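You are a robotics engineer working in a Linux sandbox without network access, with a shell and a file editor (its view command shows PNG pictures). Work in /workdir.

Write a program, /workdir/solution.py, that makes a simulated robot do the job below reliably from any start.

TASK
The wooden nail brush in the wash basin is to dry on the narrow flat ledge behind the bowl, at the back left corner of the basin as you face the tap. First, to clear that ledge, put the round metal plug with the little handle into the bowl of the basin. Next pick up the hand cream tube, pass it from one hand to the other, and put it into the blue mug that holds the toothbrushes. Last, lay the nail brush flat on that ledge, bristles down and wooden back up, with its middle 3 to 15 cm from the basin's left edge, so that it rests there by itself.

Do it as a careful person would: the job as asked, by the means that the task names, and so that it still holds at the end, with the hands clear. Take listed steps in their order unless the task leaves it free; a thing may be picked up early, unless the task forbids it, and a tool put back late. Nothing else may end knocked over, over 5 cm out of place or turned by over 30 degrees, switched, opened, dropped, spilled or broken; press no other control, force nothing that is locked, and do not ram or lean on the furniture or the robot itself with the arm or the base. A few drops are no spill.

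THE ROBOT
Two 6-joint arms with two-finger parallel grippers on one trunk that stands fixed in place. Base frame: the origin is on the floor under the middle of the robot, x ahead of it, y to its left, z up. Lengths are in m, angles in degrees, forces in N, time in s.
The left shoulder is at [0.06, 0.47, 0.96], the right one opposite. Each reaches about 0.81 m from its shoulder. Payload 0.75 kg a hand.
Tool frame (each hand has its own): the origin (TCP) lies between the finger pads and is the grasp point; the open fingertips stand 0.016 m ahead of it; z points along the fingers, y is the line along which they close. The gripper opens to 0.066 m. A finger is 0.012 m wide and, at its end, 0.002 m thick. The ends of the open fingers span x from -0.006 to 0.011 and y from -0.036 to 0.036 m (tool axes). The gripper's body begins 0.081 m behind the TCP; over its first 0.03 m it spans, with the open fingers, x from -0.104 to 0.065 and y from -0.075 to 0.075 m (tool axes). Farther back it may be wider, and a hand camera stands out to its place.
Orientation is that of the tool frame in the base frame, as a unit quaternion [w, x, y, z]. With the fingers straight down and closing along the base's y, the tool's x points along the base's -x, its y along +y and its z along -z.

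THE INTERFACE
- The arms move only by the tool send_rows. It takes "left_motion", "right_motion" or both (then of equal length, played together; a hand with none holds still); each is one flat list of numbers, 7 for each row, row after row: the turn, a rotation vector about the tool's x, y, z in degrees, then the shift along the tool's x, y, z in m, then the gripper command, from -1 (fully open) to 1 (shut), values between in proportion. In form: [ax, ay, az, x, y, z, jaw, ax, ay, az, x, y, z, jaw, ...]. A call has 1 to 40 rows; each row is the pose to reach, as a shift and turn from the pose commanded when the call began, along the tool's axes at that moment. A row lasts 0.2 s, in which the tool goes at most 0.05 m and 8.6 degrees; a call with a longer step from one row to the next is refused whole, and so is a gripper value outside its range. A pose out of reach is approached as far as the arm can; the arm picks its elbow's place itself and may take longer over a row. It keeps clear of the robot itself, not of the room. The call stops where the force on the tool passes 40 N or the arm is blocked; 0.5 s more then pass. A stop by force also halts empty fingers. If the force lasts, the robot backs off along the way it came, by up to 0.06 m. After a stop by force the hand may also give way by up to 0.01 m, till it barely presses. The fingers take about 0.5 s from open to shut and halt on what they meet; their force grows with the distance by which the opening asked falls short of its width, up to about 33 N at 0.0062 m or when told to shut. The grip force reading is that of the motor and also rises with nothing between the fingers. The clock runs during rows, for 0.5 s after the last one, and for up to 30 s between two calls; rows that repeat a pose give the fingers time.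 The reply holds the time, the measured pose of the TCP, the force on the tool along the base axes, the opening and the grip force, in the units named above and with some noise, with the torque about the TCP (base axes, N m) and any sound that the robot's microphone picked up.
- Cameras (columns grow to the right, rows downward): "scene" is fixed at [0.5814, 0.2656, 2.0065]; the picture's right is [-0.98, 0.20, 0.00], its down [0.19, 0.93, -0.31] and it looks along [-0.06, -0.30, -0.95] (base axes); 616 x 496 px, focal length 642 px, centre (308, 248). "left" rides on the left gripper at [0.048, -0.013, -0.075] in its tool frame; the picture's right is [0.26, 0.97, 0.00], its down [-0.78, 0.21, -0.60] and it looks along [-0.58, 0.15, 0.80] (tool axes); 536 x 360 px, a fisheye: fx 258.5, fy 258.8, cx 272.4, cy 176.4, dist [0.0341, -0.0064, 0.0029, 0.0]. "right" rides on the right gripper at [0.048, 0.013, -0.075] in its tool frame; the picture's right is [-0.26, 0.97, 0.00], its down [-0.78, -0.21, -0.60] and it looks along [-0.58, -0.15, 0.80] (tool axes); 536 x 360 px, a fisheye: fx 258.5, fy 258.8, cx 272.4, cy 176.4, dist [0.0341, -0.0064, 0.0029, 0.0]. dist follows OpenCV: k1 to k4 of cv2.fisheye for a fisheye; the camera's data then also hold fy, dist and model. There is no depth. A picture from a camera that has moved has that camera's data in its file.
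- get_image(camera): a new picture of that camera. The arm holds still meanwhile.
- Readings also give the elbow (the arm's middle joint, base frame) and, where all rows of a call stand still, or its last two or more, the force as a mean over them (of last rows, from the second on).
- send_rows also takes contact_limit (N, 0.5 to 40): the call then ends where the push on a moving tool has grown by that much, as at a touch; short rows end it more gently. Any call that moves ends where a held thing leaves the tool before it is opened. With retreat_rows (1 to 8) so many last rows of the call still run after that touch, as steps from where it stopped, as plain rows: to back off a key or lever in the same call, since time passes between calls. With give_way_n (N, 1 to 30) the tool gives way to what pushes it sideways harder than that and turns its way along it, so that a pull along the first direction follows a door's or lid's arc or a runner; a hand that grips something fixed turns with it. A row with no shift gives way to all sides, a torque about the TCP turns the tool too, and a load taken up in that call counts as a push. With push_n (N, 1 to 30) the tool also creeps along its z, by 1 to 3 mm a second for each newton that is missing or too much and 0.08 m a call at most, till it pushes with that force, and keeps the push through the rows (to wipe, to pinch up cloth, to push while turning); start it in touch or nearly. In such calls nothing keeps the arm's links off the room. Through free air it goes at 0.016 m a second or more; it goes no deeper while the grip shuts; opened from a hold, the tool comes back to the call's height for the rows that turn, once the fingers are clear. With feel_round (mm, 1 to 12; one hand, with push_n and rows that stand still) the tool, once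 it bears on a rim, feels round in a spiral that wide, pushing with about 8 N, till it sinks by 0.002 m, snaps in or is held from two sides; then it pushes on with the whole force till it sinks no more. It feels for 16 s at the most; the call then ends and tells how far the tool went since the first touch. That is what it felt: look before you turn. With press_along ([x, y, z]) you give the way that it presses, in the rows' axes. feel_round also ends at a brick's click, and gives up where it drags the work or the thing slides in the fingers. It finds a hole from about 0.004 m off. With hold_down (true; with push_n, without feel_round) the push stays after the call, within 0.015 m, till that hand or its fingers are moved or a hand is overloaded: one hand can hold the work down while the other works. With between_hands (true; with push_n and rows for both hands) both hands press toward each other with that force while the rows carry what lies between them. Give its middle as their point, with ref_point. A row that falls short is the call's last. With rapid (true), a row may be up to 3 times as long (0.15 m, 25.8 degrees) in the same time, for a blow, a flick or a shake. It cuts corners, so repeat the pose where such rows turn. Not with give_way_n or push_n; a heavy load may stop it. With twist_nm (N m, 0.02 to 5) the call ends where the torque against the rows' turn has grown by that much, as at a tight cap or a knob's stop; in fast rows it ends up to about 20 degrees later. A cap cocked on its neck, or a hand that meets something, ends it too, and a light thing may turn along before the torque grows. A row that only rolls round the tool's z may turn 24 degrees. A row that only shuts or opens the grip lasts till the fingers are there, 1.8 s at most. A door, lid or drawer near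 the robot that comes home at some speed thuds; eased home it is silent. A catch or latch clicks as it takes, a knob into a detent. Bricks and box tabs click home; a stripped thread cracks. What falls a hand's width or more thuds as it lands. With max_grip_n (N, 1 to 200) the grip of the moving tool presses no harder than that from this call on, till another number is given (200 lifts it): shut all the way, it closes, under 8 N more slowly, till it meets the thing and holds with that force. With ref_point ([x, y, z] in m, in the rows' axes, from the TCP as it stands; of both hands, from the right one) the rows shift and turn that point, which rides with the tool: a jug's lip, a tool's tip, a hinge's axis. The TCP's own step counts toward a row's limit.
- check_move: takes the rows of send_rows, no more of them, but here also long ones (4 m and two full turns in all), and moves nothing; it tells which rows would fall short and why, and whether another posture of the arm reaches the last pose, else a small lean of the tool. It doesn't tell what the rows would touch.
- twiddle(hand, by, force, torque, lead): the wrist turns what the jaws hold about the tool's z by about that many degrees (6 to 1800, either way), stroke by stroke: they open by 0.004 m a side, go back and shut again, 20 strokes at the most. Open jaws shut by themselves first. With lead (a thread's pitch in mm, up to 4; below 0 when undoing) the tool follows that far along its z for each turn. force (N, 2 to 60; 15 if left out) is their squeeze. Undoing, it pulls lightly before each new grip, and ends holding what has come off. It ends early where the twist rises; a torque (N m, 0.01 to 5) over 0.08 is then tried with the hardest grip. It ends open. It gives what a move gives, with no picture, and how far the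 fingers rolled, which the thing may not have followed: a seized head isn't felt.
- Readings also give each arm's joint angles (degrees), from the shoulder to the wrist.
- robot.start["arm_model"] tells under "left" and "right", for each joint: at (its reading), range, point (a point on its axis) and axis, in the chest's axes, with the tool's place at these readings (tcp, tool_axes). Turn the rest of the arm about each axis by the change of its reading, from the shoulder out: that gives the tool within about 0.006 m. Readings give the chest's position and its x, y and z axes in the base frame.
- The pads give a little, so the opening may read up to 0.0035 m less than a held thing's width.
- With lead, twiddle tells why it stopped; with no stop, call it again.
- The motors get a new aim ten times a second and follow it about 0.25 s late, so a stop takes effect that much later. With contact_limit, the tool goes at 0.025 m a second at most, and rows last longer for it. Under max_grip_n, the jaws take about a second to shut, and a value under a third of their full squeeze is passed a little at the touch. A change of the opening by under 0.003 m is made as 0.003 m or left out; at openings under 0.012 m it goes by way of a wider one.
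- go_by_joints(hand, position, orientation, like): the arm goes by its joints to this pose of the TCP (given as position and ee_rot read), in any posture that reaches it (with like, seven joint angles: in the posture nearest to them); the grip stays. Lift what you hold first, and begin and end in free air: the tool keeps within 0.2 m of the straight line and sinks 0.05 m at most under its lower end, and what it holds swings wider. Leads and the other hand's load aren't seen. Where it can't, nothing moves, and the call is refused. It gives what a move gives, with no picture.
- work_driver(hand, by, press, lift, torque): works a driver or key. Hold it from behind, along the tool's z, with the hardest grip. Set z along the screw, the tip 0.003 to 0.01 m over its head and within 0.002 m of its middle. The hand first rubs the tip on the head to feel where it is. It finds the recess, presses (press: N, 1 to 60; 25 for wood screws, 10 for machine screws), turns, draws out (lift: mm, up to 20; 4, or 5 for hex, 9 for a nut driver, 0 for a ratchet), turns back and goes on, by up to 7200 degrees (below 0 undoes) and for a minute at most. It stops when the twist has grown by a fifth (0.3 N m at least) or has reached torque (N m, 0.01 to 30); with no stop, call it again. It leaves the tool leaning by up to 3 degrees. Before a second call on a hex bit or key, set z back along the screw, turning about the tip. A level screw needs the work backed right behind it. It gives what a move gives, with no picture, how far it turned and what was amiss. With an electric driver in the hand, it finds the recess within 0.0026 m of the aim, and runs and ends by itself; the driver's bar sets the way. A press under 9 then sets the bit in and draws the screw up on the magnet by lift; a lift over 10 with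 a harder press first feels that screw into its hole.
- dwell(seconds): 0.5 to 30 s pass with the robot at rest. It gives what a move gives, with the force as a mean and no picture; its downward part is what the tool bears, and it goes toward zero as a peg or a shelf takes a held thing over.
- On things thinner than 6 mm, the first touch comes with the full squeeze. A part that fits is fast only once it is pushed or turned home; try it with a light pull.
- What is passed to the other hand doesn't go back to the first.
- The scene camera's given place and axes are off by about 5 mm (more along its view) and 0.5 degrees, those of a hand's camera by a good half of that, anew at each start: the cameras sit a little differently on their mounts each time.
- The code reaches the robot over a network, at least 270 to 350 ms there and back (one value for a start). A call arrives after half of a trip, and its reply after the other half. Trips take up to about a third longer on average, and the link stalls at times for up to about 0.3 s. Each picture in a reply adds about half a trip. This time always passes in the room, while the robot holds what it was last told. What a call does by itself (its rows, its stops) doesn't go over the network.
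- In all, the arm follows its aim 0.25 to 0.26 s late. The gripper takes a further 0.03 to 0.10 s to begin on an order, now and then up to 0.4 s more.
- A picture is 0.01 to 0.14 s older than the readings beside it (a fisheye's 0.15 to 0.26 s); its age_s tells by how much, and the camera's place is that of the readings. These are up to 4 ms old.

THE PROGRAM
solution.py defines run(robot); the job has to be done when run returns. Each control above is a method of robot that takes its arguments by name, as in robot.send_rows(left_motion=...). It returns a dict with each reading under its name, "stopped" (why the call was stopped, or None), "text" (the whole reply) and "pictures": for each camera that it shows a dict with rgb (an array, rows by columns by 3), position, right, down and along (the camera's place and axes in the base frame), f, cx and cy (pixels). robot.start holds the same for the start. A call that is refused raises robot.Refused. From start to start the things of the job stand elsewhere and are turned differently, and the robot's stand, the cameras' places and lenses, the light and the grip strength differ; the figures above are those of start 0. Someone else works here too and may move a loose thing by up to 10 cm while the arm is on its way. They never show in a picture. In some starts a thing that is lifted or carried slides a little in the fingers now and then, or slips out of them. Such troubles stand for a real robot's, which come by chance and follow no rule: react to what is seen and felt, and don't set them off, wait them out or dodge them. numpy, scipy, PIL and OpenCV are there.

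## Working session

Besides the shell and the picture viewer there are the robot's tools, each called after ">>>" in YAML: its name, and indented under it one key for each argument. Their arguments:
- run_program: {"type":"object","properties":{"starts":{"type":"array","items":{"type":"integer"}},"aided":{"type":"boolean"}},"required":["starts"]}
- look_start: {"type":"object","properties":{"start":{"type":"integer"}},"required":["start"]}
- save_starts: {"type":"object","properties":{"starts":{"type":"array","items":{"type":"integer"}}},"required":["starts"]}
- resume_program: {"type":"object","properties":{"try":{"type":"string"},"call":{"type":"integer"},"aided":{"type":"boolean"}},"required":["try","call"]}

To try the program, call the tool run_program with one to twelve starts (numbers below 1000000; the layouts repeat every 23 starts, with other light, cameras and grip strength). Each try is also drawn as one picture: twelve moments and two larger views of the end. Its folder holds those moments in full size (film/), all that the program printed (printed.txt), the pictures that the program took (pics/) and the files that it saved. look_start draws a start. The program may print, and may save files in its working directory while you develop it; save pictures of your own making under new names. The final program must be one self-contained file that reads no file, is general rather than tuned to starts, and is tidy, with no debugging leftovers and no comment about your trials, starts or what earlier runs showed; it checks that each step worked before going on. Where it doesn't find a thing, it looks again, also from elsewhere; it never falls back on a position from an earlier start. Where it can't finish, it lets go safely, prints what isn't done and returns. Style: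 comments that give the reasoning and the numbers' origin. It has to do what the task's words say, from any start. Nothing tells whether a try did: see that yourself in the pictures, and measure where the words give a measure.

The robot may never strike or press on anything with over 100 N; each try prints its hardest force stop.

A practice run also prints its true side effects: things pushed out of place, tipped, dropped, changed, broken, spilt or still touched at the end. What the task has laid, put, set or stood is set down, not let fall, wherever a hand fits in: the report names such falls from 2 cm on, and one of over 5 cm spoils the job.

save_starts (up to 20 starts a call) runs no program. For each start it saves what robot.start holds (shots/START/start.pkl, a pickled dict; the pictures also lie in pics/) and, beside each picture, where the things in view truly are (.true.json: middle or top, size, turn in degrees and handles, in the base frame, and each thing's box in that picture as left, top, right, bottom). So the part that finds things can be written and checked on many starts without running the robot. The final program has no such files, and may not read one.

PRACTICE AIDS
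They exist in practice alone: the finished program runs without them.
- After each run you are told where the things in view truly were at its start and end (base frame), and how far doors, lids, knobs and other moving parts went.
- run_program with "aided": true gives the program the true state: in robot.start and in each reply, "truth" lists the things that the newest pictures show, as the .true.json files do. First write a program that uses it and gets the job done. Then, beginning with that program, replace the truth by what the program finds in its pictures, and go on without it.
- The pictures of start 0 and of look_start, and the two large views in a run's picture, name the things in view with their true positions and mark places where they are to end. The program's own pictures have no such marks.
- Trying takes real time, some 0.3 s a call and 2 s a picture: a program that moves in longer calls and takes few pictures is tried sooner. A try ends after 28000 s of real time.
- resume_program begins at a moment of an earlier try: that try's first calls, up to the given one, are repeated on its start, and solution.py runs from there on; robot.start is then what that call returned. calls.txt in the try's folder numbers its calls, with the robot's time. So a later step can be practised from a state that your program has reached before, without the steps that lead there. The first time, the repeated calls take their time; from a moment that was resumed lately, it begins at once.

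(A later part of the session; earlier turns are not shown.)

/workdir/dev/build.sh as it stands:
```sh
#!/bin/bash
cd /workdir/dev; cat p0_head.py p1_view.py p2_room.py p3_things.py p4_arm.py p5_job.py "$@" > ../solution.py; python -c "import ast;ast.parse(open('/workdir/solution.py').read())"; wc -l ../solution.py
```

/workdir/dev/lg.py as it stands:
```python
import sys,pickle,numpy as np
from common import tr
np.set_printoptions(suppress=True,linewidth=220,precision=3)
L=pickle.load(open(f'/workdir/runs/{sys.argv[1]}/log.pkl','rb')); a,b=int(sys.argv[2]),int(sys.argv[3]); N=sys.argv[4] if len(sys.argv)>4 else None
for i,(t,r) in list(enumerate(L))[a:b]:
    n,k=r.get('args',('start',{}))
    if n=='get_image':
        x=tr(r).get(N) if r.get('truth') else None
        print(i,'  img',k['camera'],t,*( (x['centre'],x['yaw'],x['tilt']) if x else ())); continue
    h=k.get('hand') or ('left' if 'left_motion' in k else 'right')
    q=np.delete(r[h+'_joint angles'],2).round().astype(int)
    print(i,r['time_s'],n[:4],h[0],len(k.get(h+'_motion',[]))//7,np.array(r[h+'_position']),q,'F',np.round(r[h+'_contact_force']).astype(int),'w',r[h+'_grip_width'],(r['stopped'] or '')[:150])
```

```bash
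cd /workdir; sed -n 331,600p dev/p5_job.py
```

```text
    def plug_is_in_bowl(self):
        return self.room.in_bowl(self.room.things["plug"].p)

    # ------------------------------------------------------------ the tube

    def take_tube(self):
        """The left hand takes it low, by its band, which leaves the crimp for the right."""
        if lies_upright(self.room.things["tube"]):
            heading, pitch, depth = grid(np.arange(-180, 180, 5), np.arange(45, 71, 5), (0, 0.007))
        else:
            heading, pitch, depth = grid((-90, 90), np.arange(60, 121, 5), (-0.003,))
        # The other hand will come along the crimp. If that points across this hand, it has to come
        # askew to miss this one, the less so the flatter this one lies.
        across = shortfall(54 + 1.45 * (pitch - 55), np.abs(wrap(heading, 180))) / 15
        self.pick_up(self.left, "tube", grasps(BAND, heading, pitch, 0, depth), 0.052, (0.02, 0.04),
                     across ** 2 + depth / 0.01)

    def mug_spots(self):
        """The tube just over the mug's floor, on the side that the toothbrushes lean away from, at any turn."""
        place = self.room.things["mug"].p + [-0.007, 0.011, MUG_FLOOR + 0.007]
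        return Pose(place, about_z(np.arange(-180, 180, 3)))

    def mug_costs(self, hold):
        tools = self.mug_spots() @ hold.inverse()
        return self.costs(self.right, [tools + height * UP for height in (0.13, 0.09, 0.045, 0)], 0.03, load=False)

    def crimp_pitch(self):
        """How the right hand must hold the tube to get it upright into the mug."""
        pitches = np.arange(56, 85, 4)
        cost = [self.mug_costs(grasps(BELOW_CRIMP, 0, pitch, 180).inverse())[0].min() for pitch in pitches]
        return pitches[np.argmin(cost + ((pitches - 72) / 20) ** 2)]

    def plan_meeting(self, pitch):
        """Where the left hand offers the tube, and the right hand's grasp in the tube's frame."""
        left, right = self.left, self.right
        middle = self.room.basin.at(BOWL_MIDDLE)

        def layout(rows, end):
            grasp = grasps(BELOW_CRIMP, end + rows[:, 6], pitch, 180)
            tube = Pose(rows[:, :3], about_z(rows[:, 3] - end) @ about_x(rows[:, 4]) @ about_y(rows[:, 5]))
            return tube, grasp

        def score(rows, end):
            tube, grasp = layout(rows, end)
            giver = left.posture(tube @ left.hold.inverse(), 1)
            leaving = left.posture(drawn_back(tube @ left.hold.inverse(), 0.08), 1)
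            taker = np.array([right.posture(drawn_back(tube @ grasp, distance), 1) for distance in (0, LOOK_FROM)])
            giving, taking = left.balls(giver), right.balls(taker[0], 0.044)
            cost = (np.maximum(left.strain(giver), left.strain(leaving)) + right.strain(taker).max(0)
                    + giving.crowding(self.room, 0.025) + taking.crowding(self.room, 0.025)
                    + left.balls(giver, load=False).crowding(taking, 0.005))
            # Upright and low over the bowl, a tube that slips does no harm.
            astray = shortfall(FLOOR_HALF - 0.04, np.abs(tube.p - middle)[:, :2])
            cost += (length(astray) / 0.03) ** 2 + ((tube.p[:, 2] - RIM_HEIGHT) / 0.15) ** 2
            return -cost - (angle_between(tube.z, UP) / 25) ** 2 - (rows[:, 6] / 14) ** 2

        start, spread = [0.41, -0.03, 0.87, 90, 0, 0, 0], [0.03, 0.05, 0.03, 30, 12, 12, 12]
        found = {end: search(lambda rows: score(rows, end), start, spread, rounds=14) for end in (0, 180)}
        end = max(found, key=lambda end: found[end][1])
        tube, grasp = layout(found[end][0][None], end)
        return tube[0], grasp[0]

    def watch_offered(self, arm, name):
        """Where the right hand sees the tube that the left one holds."""
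        views = [self.look(arm)]
        tube = fit(LOOKS[name], views, self.left.tool @ self.left.hold, 0.004, 3, BELOW_CRIMP)
        if borne_out([CRIMP], views, tube) < 0.35:
            raise Trouble("the tube is not where the left hand should hold it")
        return tube

    def pass_tube(self):
        left, right = self.left, self.right
        for _ in range(3):
            planned = left.hold
            tube, grasp = self.plan_meeting(self.crimp_pitch())
            self.travel(left, left.posture(tube @ left.hold.inverse(), 1))
            self.check_hold(left)
            if angle_between(left.hold.z, planned.z) < 8:  # else it has swung on the way
                break
        self.room.things["tube"] = left.tool @ left.hold
        try:
            self.take(right, "tube", lambda tube, last: tube @ grasp, 0.044, (0.004, 0.025), self.watch_offered)
        finally:
            self.room.things.pop("tube", None)
        self.let_go(left, WIDE)
        self.passed = True
        left.move(drawn_back(left.tool, 0.08))
        right.grip(0)  # with the other hand gone, it settles between the pads
        self.check_hold(right, [self.look(left), self.look(right)])

    def retake_tube(self):
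        """Once passed on, the tube stays with the right hand, which needs it near its upper end."""
        if lies_upright(self.room.things["tube"]):
            options = grasps(BELOW_CRIMP, *grid((0, 180), np.arange(56, 85, 4)), 180)
            self.pick_up(self.right, "tube", options, 0.044, (0.004, 0.025))
        else:
            # Lying, it can only be pinched by its narrow sides, with the very fingertips.
            options = grasps(0.092, *grid((-90, 90), np.arange(56, 85, 4)), 180, -0.009)
            self.pick_up(self.right, "tube", options, 0.06, (0.03, 0.048))

    def plan_stowing(self, last=None):
        """Where the tube is to stand in the mug, and which way the wrist bends for that."""
        cost, postures = self.mug_costs(self.right.hold)
        spots = self.mug_spots()
        if last is not None:
            cost += angle_between(spots.x, last.x) / 5 + 10 * (postures[:, 4] * self.right.angles[4] < 0)
        best = np.argmin(cost)
        if cost[best] > OUT_OF_REACH:
            raise Trouble("the right hand cannot get the tube into the mug as it holds it")
        return spots[best], np.sign(postures[best, 4])

    def side_view(self):
        """The left camera's view of the mug, shifted so that it has the mug where the right one has."""
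        view = self.look(self.left)
        mug, share = refit("mug", view, self.room.things["mug"])
        miss = self.room.things["mug"].p - mug.p
        if length(miss) > 0.025:
            raise Trouble("the mug is no longer where it was")
        view.camera += miss
        return view

    def stow_tube(self):
        """The right camera looks along the tube and cannot tell how it hangs, so the left one watches."""
        left, right = self.left, self.right
        spot, bent = self.plan_stowing()
        # From here the mug shows above the fingers; nearer, they and the tube hide it.
        tool = spot @ right.hold.inverse()
        self.travel(right, right.posture(tool + (0.045 * UP - 0.11 * unit(tool.z * [1, 1, 0])), bent))
        self.face(left, self.room.things["mug"].at(MUG_HEIGHT * UP), distance=0.37, dip=15, heading=-55)
        self.watch(right, "mug")
        # Its foot first keeps so far above the rim that a slide in the fingers does no harm.
        spot, bent = self.plan_stowing(spot)
        self.travel(right, right.posture((spot + (MUG_HEIGHT + 0.025) * UP) @ right.hold.inverse(), bent))
        for attempt in range(6):
            self.check_hold(right, [self.side_view(), self.look(right)])
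            tube = right.tool @ right.hold
            if attempt and length((tube.p - spot.p)[:2]) < 0.003 + 0.001 * attempt and angle_between(tube.z, UP) < 6:
                break
            spot = self.plan_stowing(spot)[0]
            right.move((spot + (MUG_HEIGHT + 0.008) * UP) @ right.hold.inverse(), pace=0.008, within=0.003)
        else:
            raise Trouble("the tube did not get over the mug")
        right.move(spot @ right.hold.inverse(), pace=0.006, within=0.005)
        self.let_go(right, right.opening + 0.016)  # no wider, for the toothbrushes
        self.placed.add("tube")
        self.room.things["tube"] = spot
        right.move(drawn_back(right.tool, 0.09) + 0.02 * UP, pace=0.008)

    def move_tube(self):
        if not self.right.load:
            if self.passed:
                self.retake_tube()
            else:
                if not self.left.load:
                    self.take_tube()
                self.pass_tube()
        self.stow_tube()

    def tube_is_in_mug(self):
        """In the mug only its crimp shows, 2 cm above the rim."""
        standing = self.room.things["mug"] + MUG_FLOOR * UP
        guess = Pose(standing.p, self.room.things["tube"].R)
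        for take_picture in (lambda: self.look(self.left), lambda: self.look(self.right), self.overview):
            views = [take_picture()]
            tube = fit([CRIMP], views, guess, (0.014, 0.014, 0.004), (4, 4, 30), 0.123)
            miss = tube.at(0.123 * UP) - standing.at(0.123 * UP)
            if borne_out([CRIMP], views, tube) > 0.35 and length(miss[:2]) < 0.042 and abs(miss[2]) < 0.015:
                return True
        return False

    # ------------------------------------------------------------ the brush

    def ledge_spots(self):
        """The brush on the ledge, and how much each spot is disliked.

        Its middle is to lie 3 to 15 cm from the left edge, so 9 cm leaves most room for error."""
        x, inset, yaw = grid((0.152, 0.158, 0.164), (0.07, 0.09, 0.11), np.arange(-180, 180, 10))
        spots = self.room.basin @ Pose(np.c_[x, BASIN_HALF[1] - inset, 0 * x], about_z(yaw))
        reach = 0.04 * np.abs(np.cos(np.radians(yaw))) + 0.012
        tight = np.hypot(shortfall(x - reach, LEDGE_EDGE + 0.015), shortfall(WALL - x - reach, 0.035))
        return spots, (tight / 0.015) ** 2 + ((inset - 0.09) / 0.04) ** 2

    def move_brush(self):
        arm = self.left
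        spots, dislike = self.ledge_spots()
        if not arm.load:
            if not lies_upright(self.room.things["brush"]):
                raise Trouble("the brush has fallen over")
            options = grasps(0.026, *grid((0, 180), np.arange(15, 56, 5)), 0, 0.002)
            self.pick_up(arm, "brush", options, 0.058, (0.028, 0.042), self.later_costs(arm, options, spots, dislike, 0.056))
        self.set_down(arm, spots, dislike, 0.056)
        self.placed.add("brush")
        self.watch(arm, "brush")

    def brush_is_on_ledge(self):
        """Flat and bristles down on the ledge, with a centimetre to spare each way."""
        brush = self.room.basin.inverse() @ self.room.things["brush"]
        x, y, z = brush.p
        return (angle_between(brush.z, UP) < 10 and abs(z) < 0.015
                and LEDGE_EDGE + 0.02 < x < WALL - 0.02 and 0.04 < BASIN_HALF[1] - y < 0.14)

    # ------------------------------------------------------------ all of it

    def recover(self, name):
        """Draw the empty hands clear, and find the thing again unless a hand still holds it."""
        for arm in (self.right, self.left):
            if not arm.load:
                self.draw_clear(arm)
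        holder = next((arm for arm in (self.left, self.right) if arm.load), None)
        if holder is None:
            self.seek(name)
        else:
            holder.move(holder.tool + 0.02 * UP, pace=0.008)
            self.check_hold(holder)
            if name == "tube":
                self.spot_anew("mug", self.overview())

    def see_to(self, name, move, is_done):
        """Carry out a step and check it, trying again from wherever things then are."""
        for attempt in range(ATTEMPTS):
            try:
                if attempt:
                    self.recover(name)
                    if name in self.placed and is_done():
                        return True
                self.placed.discard(name)
                move()
                if is_done():
                    return True
                print(f"The {name} did not end up where it should.")
            except Trouble as trouble:
                print(f"Trouble with the {name}: {trouble}.")
        return False

    def give_up(self):
        """Leave in the bowl what a hand still holds."""
        for arm in (self.left, self.right):
            if arm.load:
                thing = arm.tool @ arm.hold
                rest = min(RESTS[arm.load], key=lambda rest: abs(rest.z[2] - thing.z[2]))
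                self.set_down(arm, *self.bowl_spots(rest), WIDE)

    def do(self):
        """Returns the steps that are not done."""
        self.survey()
        undone = []
        for name, move, is_done, place in (("plug", self.move_plug, self.plug_is_in_bowl, "in the bowl"),
                                           ("tube", self.move_tube, self.tube_is_in_mug, "in the mug"),
                                           ("brush", self.move_brush, self.brush_is_on_ledge, "flat on the ledge")):
            if not self.see_to(name, move, is_done):
                undone.append(f"the {name} is not {place}")
                self.give_up()
        for arm in (self.left, self.right):
            self.draw_clear(arm)
        return undone


def run(robot):
    try:
        undone = Job(robot).do()
    except Trouble as trouble:
        undone = [f"the job had to be broken off, as {trouble}"]
    print("Not done: " + "; ".join(undone) + "." if undone else "The job is done.")
```

```bash
cd /workdir/dev; ./build.sh devwrap.py
```

```text
1494 ../solution.py
```

>>> run_program:
  starts: [0,7]

```text
start 0: the program ran to its end; ended at 370 s after 154 calls; force stops 0; side effects: brush mug tipped; brush mug was pushed out of place; picture: runs/012_start0/film.png
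truly, at the start (base frame, m): plug middle [0.668, 0.205, 0.824], turned 146.0 degrees; wash basin top [0.467, -0.057, 0.706], turned -90.0 degrees; cream tube middle [0.669, 0.121, 0.874], turned 107.0 degrees; toothbrush mug middle [0.686, -0.272, 0.865], turned -90.0 degrees; nail brush middle [0.46, 0.03, 0.723], turned -90.0 degrees; basin ledge top [0.682, 0.153, 0.812], turned -90.0 degrees; basin tap middle [0.663, -0.057, 0.925], turned to -0.0 degrees (shut 0.0, open 28.0)
truly, at the end (base frame, m): plug middle [0.54, 0.082, 0.718], turned 140.0 degrees; wash basin top [0.467, -0.057, 0.706], turned -90.0 degrees; cream tube middle [0.418, -0.044, 0.768], turned 103.0 degrees; toothbrush mug middle [0.674, -0.276, 0.85], turned -125.0 degrees; nail brush middle [0.676, 0.147, 0.829], turned -30.0 degrees; basin ledge top [0.682, 0.153, 0.812], turned -90.0 degrees; hand towel loop middle [0.703, 0.326, 1.033], turned -90.0 degrees; toothbrush middle [0.572, -0.251, 0.779], turned 163.0 degrees; toothbrush middle [0.585, -0.216, 0.77], turned 140.0 degrees; basin tap middle [0.663, -0.057, 0.925], turned to -0.0 degrees (shut 0.0, open 28.0); hand towel middle [0.695, 0.327, 0.754], its own corners [[0.699, 0.326, 1.007], [0.739, 0.268, 0.745], [0.677, 0.355, 0.55], [0.739, 0.335, 0.66]], 10% lying open
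truly, parts that move: basin tap turns from 0 (shut) to 28 (open) degrees: -0 at the start, -0 to -0 on the way, -0 at the end; sea breeze hand soap pump slides from 0 (shut) to 12 (open) mm: -0 at the start, -0 to -0 on the way, -0 at the end; pendant light switch turns from 0 (shut) to 7 (open) degrees: 7 at the start, 7 to 7 on the way, 7 at the end; extractor fan switch turns from 0 (shut) to 7 (open) degrees: -0 at the start, -0 to -0 on the way, -0 at the end; basin light switch turns from 0 (shut) to 7 (open) degrees: 7 at the start, 7 to 7 on the way, 7 at the end
Trouble with the tube: the tube did not get over the mug.
Trouble with the tube: the tube did not get over the mug.
Trouble with the tube: the mug is no longer where it was.
Trouble with the tube: the mug is no longer where it was.
Trouble with the tube: the mug is no longer where it was.
Not done: the tube is not in the mug.

start 7: the program ran to its end; ended at 227 s after 94 calls; force stops 0; side effects: none; picture: runs/012_start7/film.png
truly, at the start (base frame, m): plug middle [0.663, 0.189, 0.824], turned 98.0 degrees; wash basin top [0.467, -0.057, 0.706], turned -90.0 degrees; cream tube middle [0.687, 0.121, 0.874], turned 16.0 degrees; toothbrush mug middle [0.686, -0.272, 0.865], turned -90.0 degrees; nail brush middle [0.46, 0.03, 0.723], turned -90.0 degrees; basin ledge top [0.682, 0.153, 0.812], turned -90.0 degrees; basin tap middle [0.663, -0.057, 0.925], turned to -0.0 degrees (shut 0.0, open 28.0)
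truly, at the end (base frame, m): plug middle [0.519, 0.084, 0.718], turned 88.0 degrees; wash basin top [0.467, -0.057, 0.706], turned -90.0 degrees; cream tube middle [0.669, -0.257, 0.878], turned 175.0 degrees; toothbrush mug middle [0.669, -0.274, 0.865], turned -71.0 degrees; nail brush middle [0.671, 0.133, 0.829], turned -40.0 degrees; basin ledge top [0.682, 0.153, 0.812], turned -90.0 degrees; hand towel loop middle [0.703, 0.326, 1.033], turned -90.0 degrees; toothbrush middle [0.667, -0.291, 0.9], turned -57.0 degrees; extractor fan switch middle [0.729, 0.403, 1.14], turned to -0.0 degrees (shut 0.0, open 7.0); toothbrush middle [0.687, -0.288, 0.905], turned -73.0 degrees; basin tap middle [0.663, -0.057, 0.925], turned to -0.0 degrees (shut 0.0, open 28.0); hand towel middle [0.695, 0.327, 0.754], its own corners [[0.699, 0.326, 1.007], [0.739, 0.268, 0.745], [0.677, 0.355, 0.55], [0.739, 0.335, 0.66]], 10% lying open
truly, parts that move: basin tap turns from 0 (shut) to 28 (open) degrees: -0 at the start, -0 to -0 on the way, -0 at the end; sea breeze hand soap pump slides from 0 (shut) to 12 (open) mm: -0 at the start, -0 to -0 on the way, -0 at the end; extractor fan switch turns from 0 (shut) to 7 (open) degrees: -0 at the start, -0 to -0 on the way, -0 at the end; pendant light switch turns from 0 (shut) to 7 (open) degrees: 7 at the start, 7 to 7 on the way, 7 at the end; basin light switch turns from 0 (shut) to 7 (open) degrees: 7 at the start, 7 to 7 on the way, 7 at the end
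The job is done.
```

View /workdir/runs/012_start0/film.png

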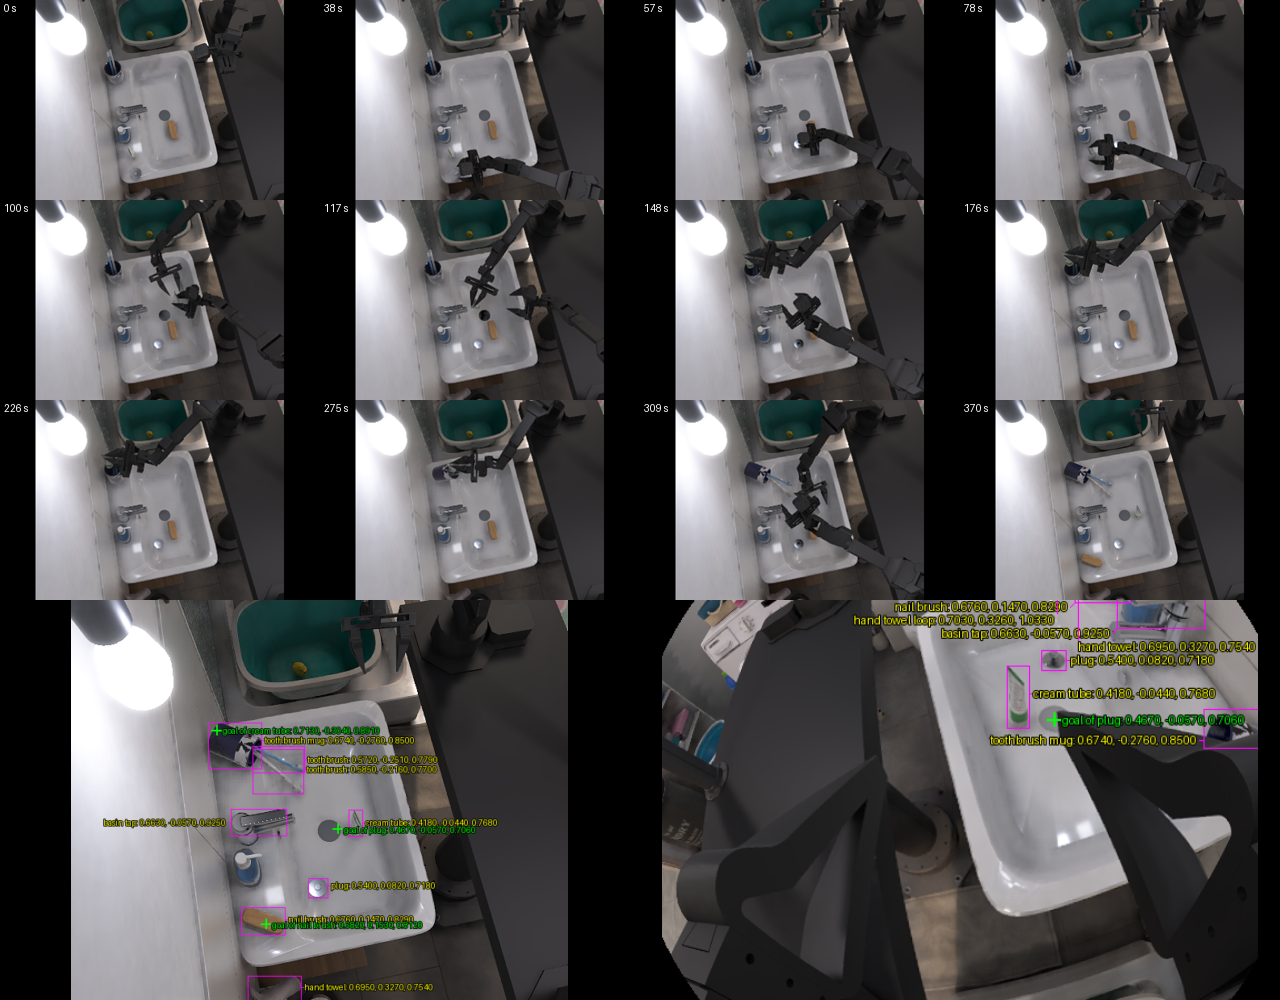

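```bash
cd /workdir/dev; python lg.py 012_start0 0 200 | cut -c1-200
```

```text
0 0.0 star r 0 [ 0.264 -0.12   1.102] [ 60  10  68   0 102  60] F [0 0 0] w 0.0659 
1 8.6 send r 34 [ 0.326 -0.29   1.058] [  2 -15 125  60  77  72] F [14  0  4] w 0.0659 
2 17.0 send l 37 [0.517 0.183 0.998] [ 35  13  95 -16  33  21] F [ 1 -1  7] w 0.0659 
3   img left _run_module_as_main/_run_code/survey
4 32.2 send l 19 [0.588 0.183 0.914] [ 38  32  85 -56  36  77] F [-12  11   2] w 0.0659 
5   img left _run_module_as_main/_run_code/move_plug/pick_up/take/close_in/watch
6 35.2 send l 6 [0.617 0.195 0.872] [ 34  38  85 -68  25  83] F [-12   7   5] w 0.0459 
7   img left _run_module_as_main/_run_code/move_plug/pick_up/take/close_in/watch
8 37.6 send l 3 [0.639 0.194 0.858] [ 32  42  79 -63  24  78] F [-14   9   5] w 0.0459 
9   img left _run_module_as_main/_run_code/move_plug/pick_up/take/close_in/watch
10 40.7 send l 6 [0.654 0.197 0.842] [ 31  46  74 -58  25  72] F [-16  10   5] w 0.0459 
11   img left _run_module_as_main/_run_code/move_plug/pick_up/take/close_in/watch
12 43.6 send l 4 [0.655 0.197 0.842] [ 31  47  74 -58  25  71] F [-2  1  4] w 0.0166 
13 45.4 send l 5 [0.654 0.198 0.861] [ 31  44  74 -53  27  66] F [ 1 -1 -9] w 0.0166 
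14   img left _run_module_as_main/_run_code/move_plug/pick_up/check_hold
15 51.7 send l 22 [0.527 0.074 0.774] [ 49  51  76 -56  34  87] F [-11  15   6] w 0.0166 
16   img left _run_module_as_main/_run_code/move_plug/set_down/check_hold
17 54.1 send l 4 [0.526 0.078 0.745] [ 48  54  77 -62  30  90] F [-2  0  3] w 0.0166 
18 55.6 send l 3 [0.526 0.072 0.737] [ 49  55  76 -64  30  92] F [-8 10  8] w 0.0166 
19 56.9 send l 2 [0.524 0.074 0.734] [ 49  55  77 -65  30  93] F [ 2 -5  2] w 0.0163 
20 58.7 send l 4 [0.525 0.078 0.732] [ 48  55  77 -64  30  93] F [ 3 -5  0] w 0.0462 
21 62.2 send l 13 [0.448 0.084 0.82 ] [ 56  36  95 -62  35  95] F [ 10 -12  -9] w 0.0462 
22   img left _run_module_as_main/_run_code/move_plug/watch
23 67.3 send l 15 [0.56  0.129 0.896] [  42   32   97 -107   25  121] F [ 11 -11  -9] w 0.0659 
24   img left dule_as_main/_run_code/move_tube/take_tube/pick_up/take/close_in/watch
25 70.8 send l 8 [0.613 0.117 0.877] [  40   43   83 -105   25  116] F [-12   9   5] w 0.0522 
26 71.9 send l 1 [0.617 0.119 0.872] [  40   44   82 -103   26  114] F [-12  10   6] w 0.0522 
27   img left dule_as_main/_run_code/move_tube/take_tube/pick_up/take/close_in/watch
28 74.4 send l 3 [0.635 0.115 0.86 ] [ 39  48  76 -99  24 110] F [-14   9   6] w 0.0522 
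29   img left dule_as_main/_run_code/move_tube/take_tube/pick_up/take/close_in/watch
30 77.7 send l 7 [0.659 0.11  0.853] [ 37  53  68 -92  22 101] F [-15   9   7] w 0.0522 
31   img left dule_as_main/_run_code/move_tube/take_tube/pick_up/take/close_in/watch
32 80.5 send l 4 [0.66  0.11  0.854] [ 37  53  67 -92  22 100] F [-6  4  5] w 0.0289 
33 82.4 send l 5 [0.659 0.11  0.869] [ 37  51  67 -84  22  92] F [  4  -3 -10] w 0.0289 
34   img left _run_module_as_main/_run_code/move_tube/take_tube/pick_up/check_hold
35 88.8 send l 16 [ 0.42  -0.082  0.87 ] [ 67  47  74 -81  34  97] F [ 10 -20  -9] w 0.0278 
36   img left _run_module_as_main/_run_code/move_tube/pass_tube/check_hold
37 94.5 send r 19 [ 0.443 -0.18   0.963] [14 29 95 74 81 57] F [-17  -5   1] w 0.0659 
38   img right dule_as_main/_run_code/move_tube/pass_tube/take/close_in/watch_offered
39 97.6 send r 7 [ 0.439 -0.118  0.94 ] [21 35 90 78 77 58] F [-16  -7   3] w 0.044 
40   img right dule_as_main/_run_code/move_tube/pass_tube/take/close_in/watch_offered
41 99.9 send r 3 [ 0.432 -0.098  0.939] [24 36 90 83 76 56] F [4 1 5] w 0.044 
42   img right dule_as_main/_run_code/move_tube/pass_tube/take/close_in/watch_offered
43 102.8 send r 6 [ 0.429 -0.075  0.935] [26 38 88 83 74 58] F [-16  -9   3] w 0.044 
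44   img right dule_as_main/_run_code/move_tube/pass_tube/take/close_in/watch_offered
45 105.6 send r 4 [ 0.429 -0.075  0.934] [26 38 88 83 74 58] F [-16  -8   4] w 0.0111 
46 107.4 send l 4 [ 0.419 -0.081  0.875] [ 67  46  74 -81  35  97] F [ 2 -2 -6] w 0.0659 
47 109.5 send l 6 [ 0.357 -0.052  0.91 ] [ 72  34  90 -83  39 103] F [  6 -16  -7] w 0.0659 
48 111.2 send r 4 [ 0.429 -0.074  0.934] [26 38 88 83 74 58] F [-9 -4  3] w 0.0107 
49   img left _run_module_as_main/_run_code/move_tube/pass_tube
50   img right _run_module_as_main/_run_code/move_tube/pass_tube
51 117.2 send r 16 [ 0.527 -0.061  0.907] [36 32 92 89 16 79] F [16 10 -2] w 0.0107 
52 118.8 go_b r 0 [ 0.553 -0.102  0.922] [ 42  30  93  92 -15  90] F [15 12 -2] w 0.0107 
53 123.7 send r 20 [ 0.587 -0.204  0.977] [ 44  34  83  96 -60 103] F [-15 -12   2] w 0.0107 
54 132.8 send l 40 [ 0.475 -0.058  0.959] [ 50  37  68  11  26 -13] F [-5  6  3] w 0.0659 
55 136.4 send l 13 [ 0.544 -0.048  1.033] [ 43  39  60  43  21 -52] F [-16  13   0] w 0.0659 
56   img right _run_module_as_main/_run_code/move_tube/stow_tube/watch
57 140.8 send r 12 [ 0.686 -0.248  1.057] [ 33  40  57 105 -55  78] F [-22 -13  -3] w 0.0107 
58   img left _run_module_as_main/_run_code/move_tube/stow_tube/side_view
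59   img right _run_module_as_main/_run_code/move_tube/stow_tube
60 144.4 send r 3 [ 0.686 -0.247  1.046] [ 33  40  60 104 -53  85] F [24 16  0] w 0.0107 
61   img left _run_module_as_main/_run_code/move_tube/stow_tube/side_view
62   img right _run_module_as_main/_run_code/move_tube/stow_tube
63 148.0 send r 3 [ 0.687 -0.246  1.049] [ 34  40  62  94 -54  89] F [5 2 6] w 0.0107 
64   img left _run_module_as_main/_run_code/move_tube/stow_tube/side_view
65   img right _run_module_as_main/_run_code/move_tube/stow_tube
66 151.8 send r 4 [ 0.685 -0.245  1.046] [ 33  40  59 106 -53  83] F [-2  0 -9] w 0.0107 
67   img left _run_module_as_main/_run_code/move_tube/stow_tube/side_view
68   img right _run_module_as_main/_run_code/move_tube/stow_tube
69 155.7 send r 4 [ 0.687 -0.244  1.049] [ 34  41  61  95 -54  89] F [5 2 5] w 0.0107 
70   img left _run_module_as_main/_run_code/move_tube/stow_tube/side_view
71   img right _run_module_as_main/_run_code/move_tube/stow_tube
72 159.4 send r 3 [ 0.686 -0.247  1.045] [ 33  40  59 105 -54  83] F [-3  0 -8] w 0.0107 
73   img left _run_module_as_main/_run_code/move_tube/stow_tube/side_view
74   img right _run_module_as_main/_run_code/move_tube/stow_tube
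75 163.3 send r 4 [ 0.689 -0.245  1.049] [ 34  41  61  94 -54  89] F [5 2 5] w 0.0107 
76 164.4 send r 1 [ 0.688 -0.246  1.046] [ 34  41  62  93 -54  90] F [4 4 4] w 0.0107 
77 172.6 send l 36 [0.358 0.421 1.029] [ -6 -28 130  30  55 -62] F [12 -1  2] w 0.0659 
78 174.3 send r 4 [ 0.686 -0.247  1.064] [ 34  40  61  94 -54  87] F [ -2  -2 -10] w 0.0107 
79   img right _run_module_as_main/_run_code/recover/check_hold
80   img scene _run_module_as_main/_run_code/recover/overview
81 180.5 send r 15 [ 0.58  -0.209  0.989] [ 42  29  85 105 -54  95] F [3 4 5] w 0.0107 
82 188.7 send l 36 [ 0.545 -0.046  1.028] [ 43  39  60  43  21 -52] F [-15  13   1] w 0.0659 
83   img right _run_module_as_main/_run_code/move_tube/stow_tube/watch
84 194.3 send r 18 [ 0.674 -0.246  1.077] [ 33  36  55 120 -55  65] F [-22 -13  -6] w 0.0107 
85   img left _run_module_as_main/_run_code/move_tube/stow_tube/side_view
86   img right _run_module_as_main/_run_code/move_tube/stow_tube
87 198.7 send r 6 [ 0.681 -0.245  1.05 ] [ 33  37  65 100 -49  90] F [4 2 5] w 0.0107 
88   img left _run_module_as_main/_run_code/move_tube/stow_tube/side_view
89   img right _run_module_as_main/_run_code/move_tube/stow_tube
90 202.2 send r 2 [ 0.683 -0.246  1.046] [ 33  38  62 106 -50  85] F [-21 -14  -2] w 0.0107 
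91   img left _run_module_as_main/_run_code/move_tube/stow_tube/side_view
92   img right _run_module_as_main/_run_code/move_tube/stow_tube
93 205.9 send r 2 [ 0.682 -0.245  1.049] [ 33  38  64  97 -51  90] F [3 2 5] w 0.0107 
94   img left _run_module_as_main/_run_code/move_tube/stow_tube/side_view
95   img right _run_module_as_main/_run_code/move_tube/stow_tube
96 210.1 send r 2 [ 0.688 -0.248  1.045] [ 33  40  64  91 -52  91] F [-19 -12  -1] w 0.0107 
97   img left _run_module_as_main/_run_code/move_tube/stow_tube/side_view
98   img right _run_module_as_main/_run_code/move_tube/stow_tube
99 213.6 send r 2 [ 0.691 -0.248  1.044] [ 33  41  66  82 -53  97] F [4 3 6] w 0.0107 
100   img left _run_module_as_main/_run_code/move_tube/stow_tube/side_view
101   img right _run_module_as_main/_run_code/move_tube/stow_tube
102 217.4 send r 3 [ 0.691 -0.247  1.039] [ 33  40  65  92 -50  89] F [-3  0 -9] w 0.0107 
103 225.6 send l 36 [0.359 0.423 1.028] [ -6 -28 130  30  54 -62] F [12 -1  2] w 0.0659 
104 227.1 send r 3 [ 0.69  -0.249  1.06 ] [ 32  38  63  95 -50  85] F [-2 -2 -8] w 0.0107 
105   img right _run_module_as_main/_run_code/recover/check_hold
106   img scene _run_module_as_main/_run_code/recover/overview
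107 234.2 send r 20 [ 0.591 -0.219  0.976] [ 40  34  98  61 -61 130] F [15 11 -8] w 0.0107 
108 242.5 send l 36 [ 0.543 -0.048  1.028] [ 43  39  60  42  21 -51] F [-14  13   0] w 0.0659 
109   img right _run_module_as_main/_run_code/move_tube/stow_tube/watch
110 251.8 send l 36 [0.362 0.422 1.025] [ -6 -27 130  30  54 -63] F [12  0  1] w 0.0659 
111 253.3 send r 3 [ 0.591 -0.218  0.995] [ 41  31  98  63 -60 127] F [ -4  -2 -10] w 0.0107 
112   img right _run_module_as_main/_run_code/recover/check_hold
113   img scene _run_module_as_main/_run_code/recover/overview
114 256.9 send r 2 [ 0.59  -0.219  0.986] [ 40  31  98  66 -57 125] F [6 9 2] w 0.0107 
115 265.2 send l 36 [ 0.546 -0.049  1.03 ] [ 43  39  59  41  21 -50] F [-14  13   1] w 0.0659 
116   img right _run_module_as_main/_run_code/move_tube/stow_tube/watch
117 274.6 send l 36 [0.361 0.422 1.024] [ -6 -27 130  30  53 -64] F [13 -1  1] w 0.0659 
118 276.2 send r 4 [ 0.59  -0.223  0.992] [ 40  29  98  69 -55 122] F [-4 -1 -9] w 0.0107 
119   img right _run_module_as_main/_run_code/recover/check_hold
120   img scene _run_module_as_main/_run_code/recover/overview
121 280.1 send r 3 [ 0.587 -0.218  0.981] [ 41  30  98  69 -55 121] F [1 4 8] w 0.0107 
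122 288.4 send l 36 [ 0.546 -0.049  1.029] [ 43  40  59  41  22 -50] F [-15  14   0] w 0.0659 
123   img right _run_module_as_main/_run_code/move_tube/stow_tube/watch
124 293.4 send r 13 [ 0.563 -0.147  0.856] [ 36  34  97  76 -12  92] F [-12  -6   7] w 0.0104 
125 295.0 go_b r 0 [ 0.514 -0.101  0.825] [34 37 96 80 15 75] F [-13  -7   7] w 0.0104 
126 300.3 send r 22 [ 0.401 -0.068  0.835] [28 50 92 93 76 27] F [-14  -7   7] w 0.0104 
127   img right _run_module_as_main/_run_code/give_up/set_down/check_hold
128 302.7 send r 3 [ 0.4   -0.065  0.819] [29 52 92 94 75 28] F [-14  -9   8] w 0.0104 
129 304.4 send r 4 [ 0.4   -0.065  0.811] [29 54 91 94 75 28] F [-14  -7  12] w 0.0104 
130 305.7 send r 2 [ 0.401 -0.064  0.811] [29 54 90 94 75 28] F [-15  -8  16] w 0.0104 
131 306.9 send r 2 [ 0.402 -0.065  0.811] [29 54 90 95 75 27] F [ 9  6 11] w 0.0104 
132 309.0 send r 4 [ 0.4   -0.07   0.795] [28 55 91 93 74 27] F [-1  1  5] w 0.0659 
133 312.5 send r 13 [ 0.42  -0.166  0.831] [16 49 97 82 82 27] F [12 12 -8] w 0.0659 
134 319.2 send r 28 [ 0.329 -0.294  1.056] [  2 -15 125  60  76  73] F [14  0  2] w 0.0659 
135 324.2 send l 20 [0.465 0.105 0.819] [  31   38   91   54   41 -101] F [14 -8 -8] w 0.0659 
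136   img left _run_module_as_main/_run_code/move_brush/pick_up/take/close_in/watch
137 327.8 send l 8 [0.461 0.062 0.778] [  35   46   85   57   37 -102] F [-11  10   6] w 0.0577 
138   img left _run_module_as_main/_run_code/move_brush/pick_up/take/close_in/watch
139 330.6 send l 3 [0.46  0.047 0.752] [  37   50   81   57   36 -101] F [-11   9   6] w 0.0577 
140   img left _run_module_as_main/_run_code/move_brush/pick_up/take/close_in/watch
141 334.1 send l 7 [0.46  0.029 0.735] [ 38  54  77  57  35 -99] F [-12  10   7] w 0.0577 
142   img left _run_module_as_main/_run_code/move_brush/pick_up/take/close_in/watch
143 337.2 send l 4 [0.461 0.029 0.735] [ 38  54  77  57  35 -99] F [-9  8  6] w 0.0352 
144 339.1 send l 5 [0.456 0.031 0.753] [ 39  51  79  55  36 -97] F [ 14 -11 -12] w 0.0352 
145   img left _run_module_as_main/_run_code/move_brush/pick_up/check_hold
146 348.5 send l 36 [0.676 0.149 0.888] [ 26  50  54   8  34 -11] F [-23  11   0] w 0.0348 
147   img left _run_module_as_main/_run_code/move_brush/set_down/check_hold
148 351.5 send l 4 [0.676 0.146 0.859] [ 26  53  54   8  31 -12] F [ 3 -1  5] w 0.0348 
149 353.0 send l 3 [0.676 0.146 0.849] [ 27  54  55   8  30 -12] F [ 4 -1  4] w 0.0348 
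150 354.9 send l 4 [0.675 0.146 0.848] [ 27  54  55   8  29 -12] F [0 0 4] w 0.0559 
151 358.3 send l 13 [0.614 0.187 0.936] [ 26  31  79  10  28 -14] F [17 -9 -5] w 0.0559 
152   img left _run_module_as_main/_run_code/move_brush/watch
153 368.5 send l 40 [0.365 0.42  1.032] [ -5 -27 128  29  54 -60] F [13 -1  2] w 0.0559 
154 369.6 send l 1 [0.359 0.42  1.032] [ -6 -28 129  30  55 -61] F [12 -1  2] w 0.0559 
```

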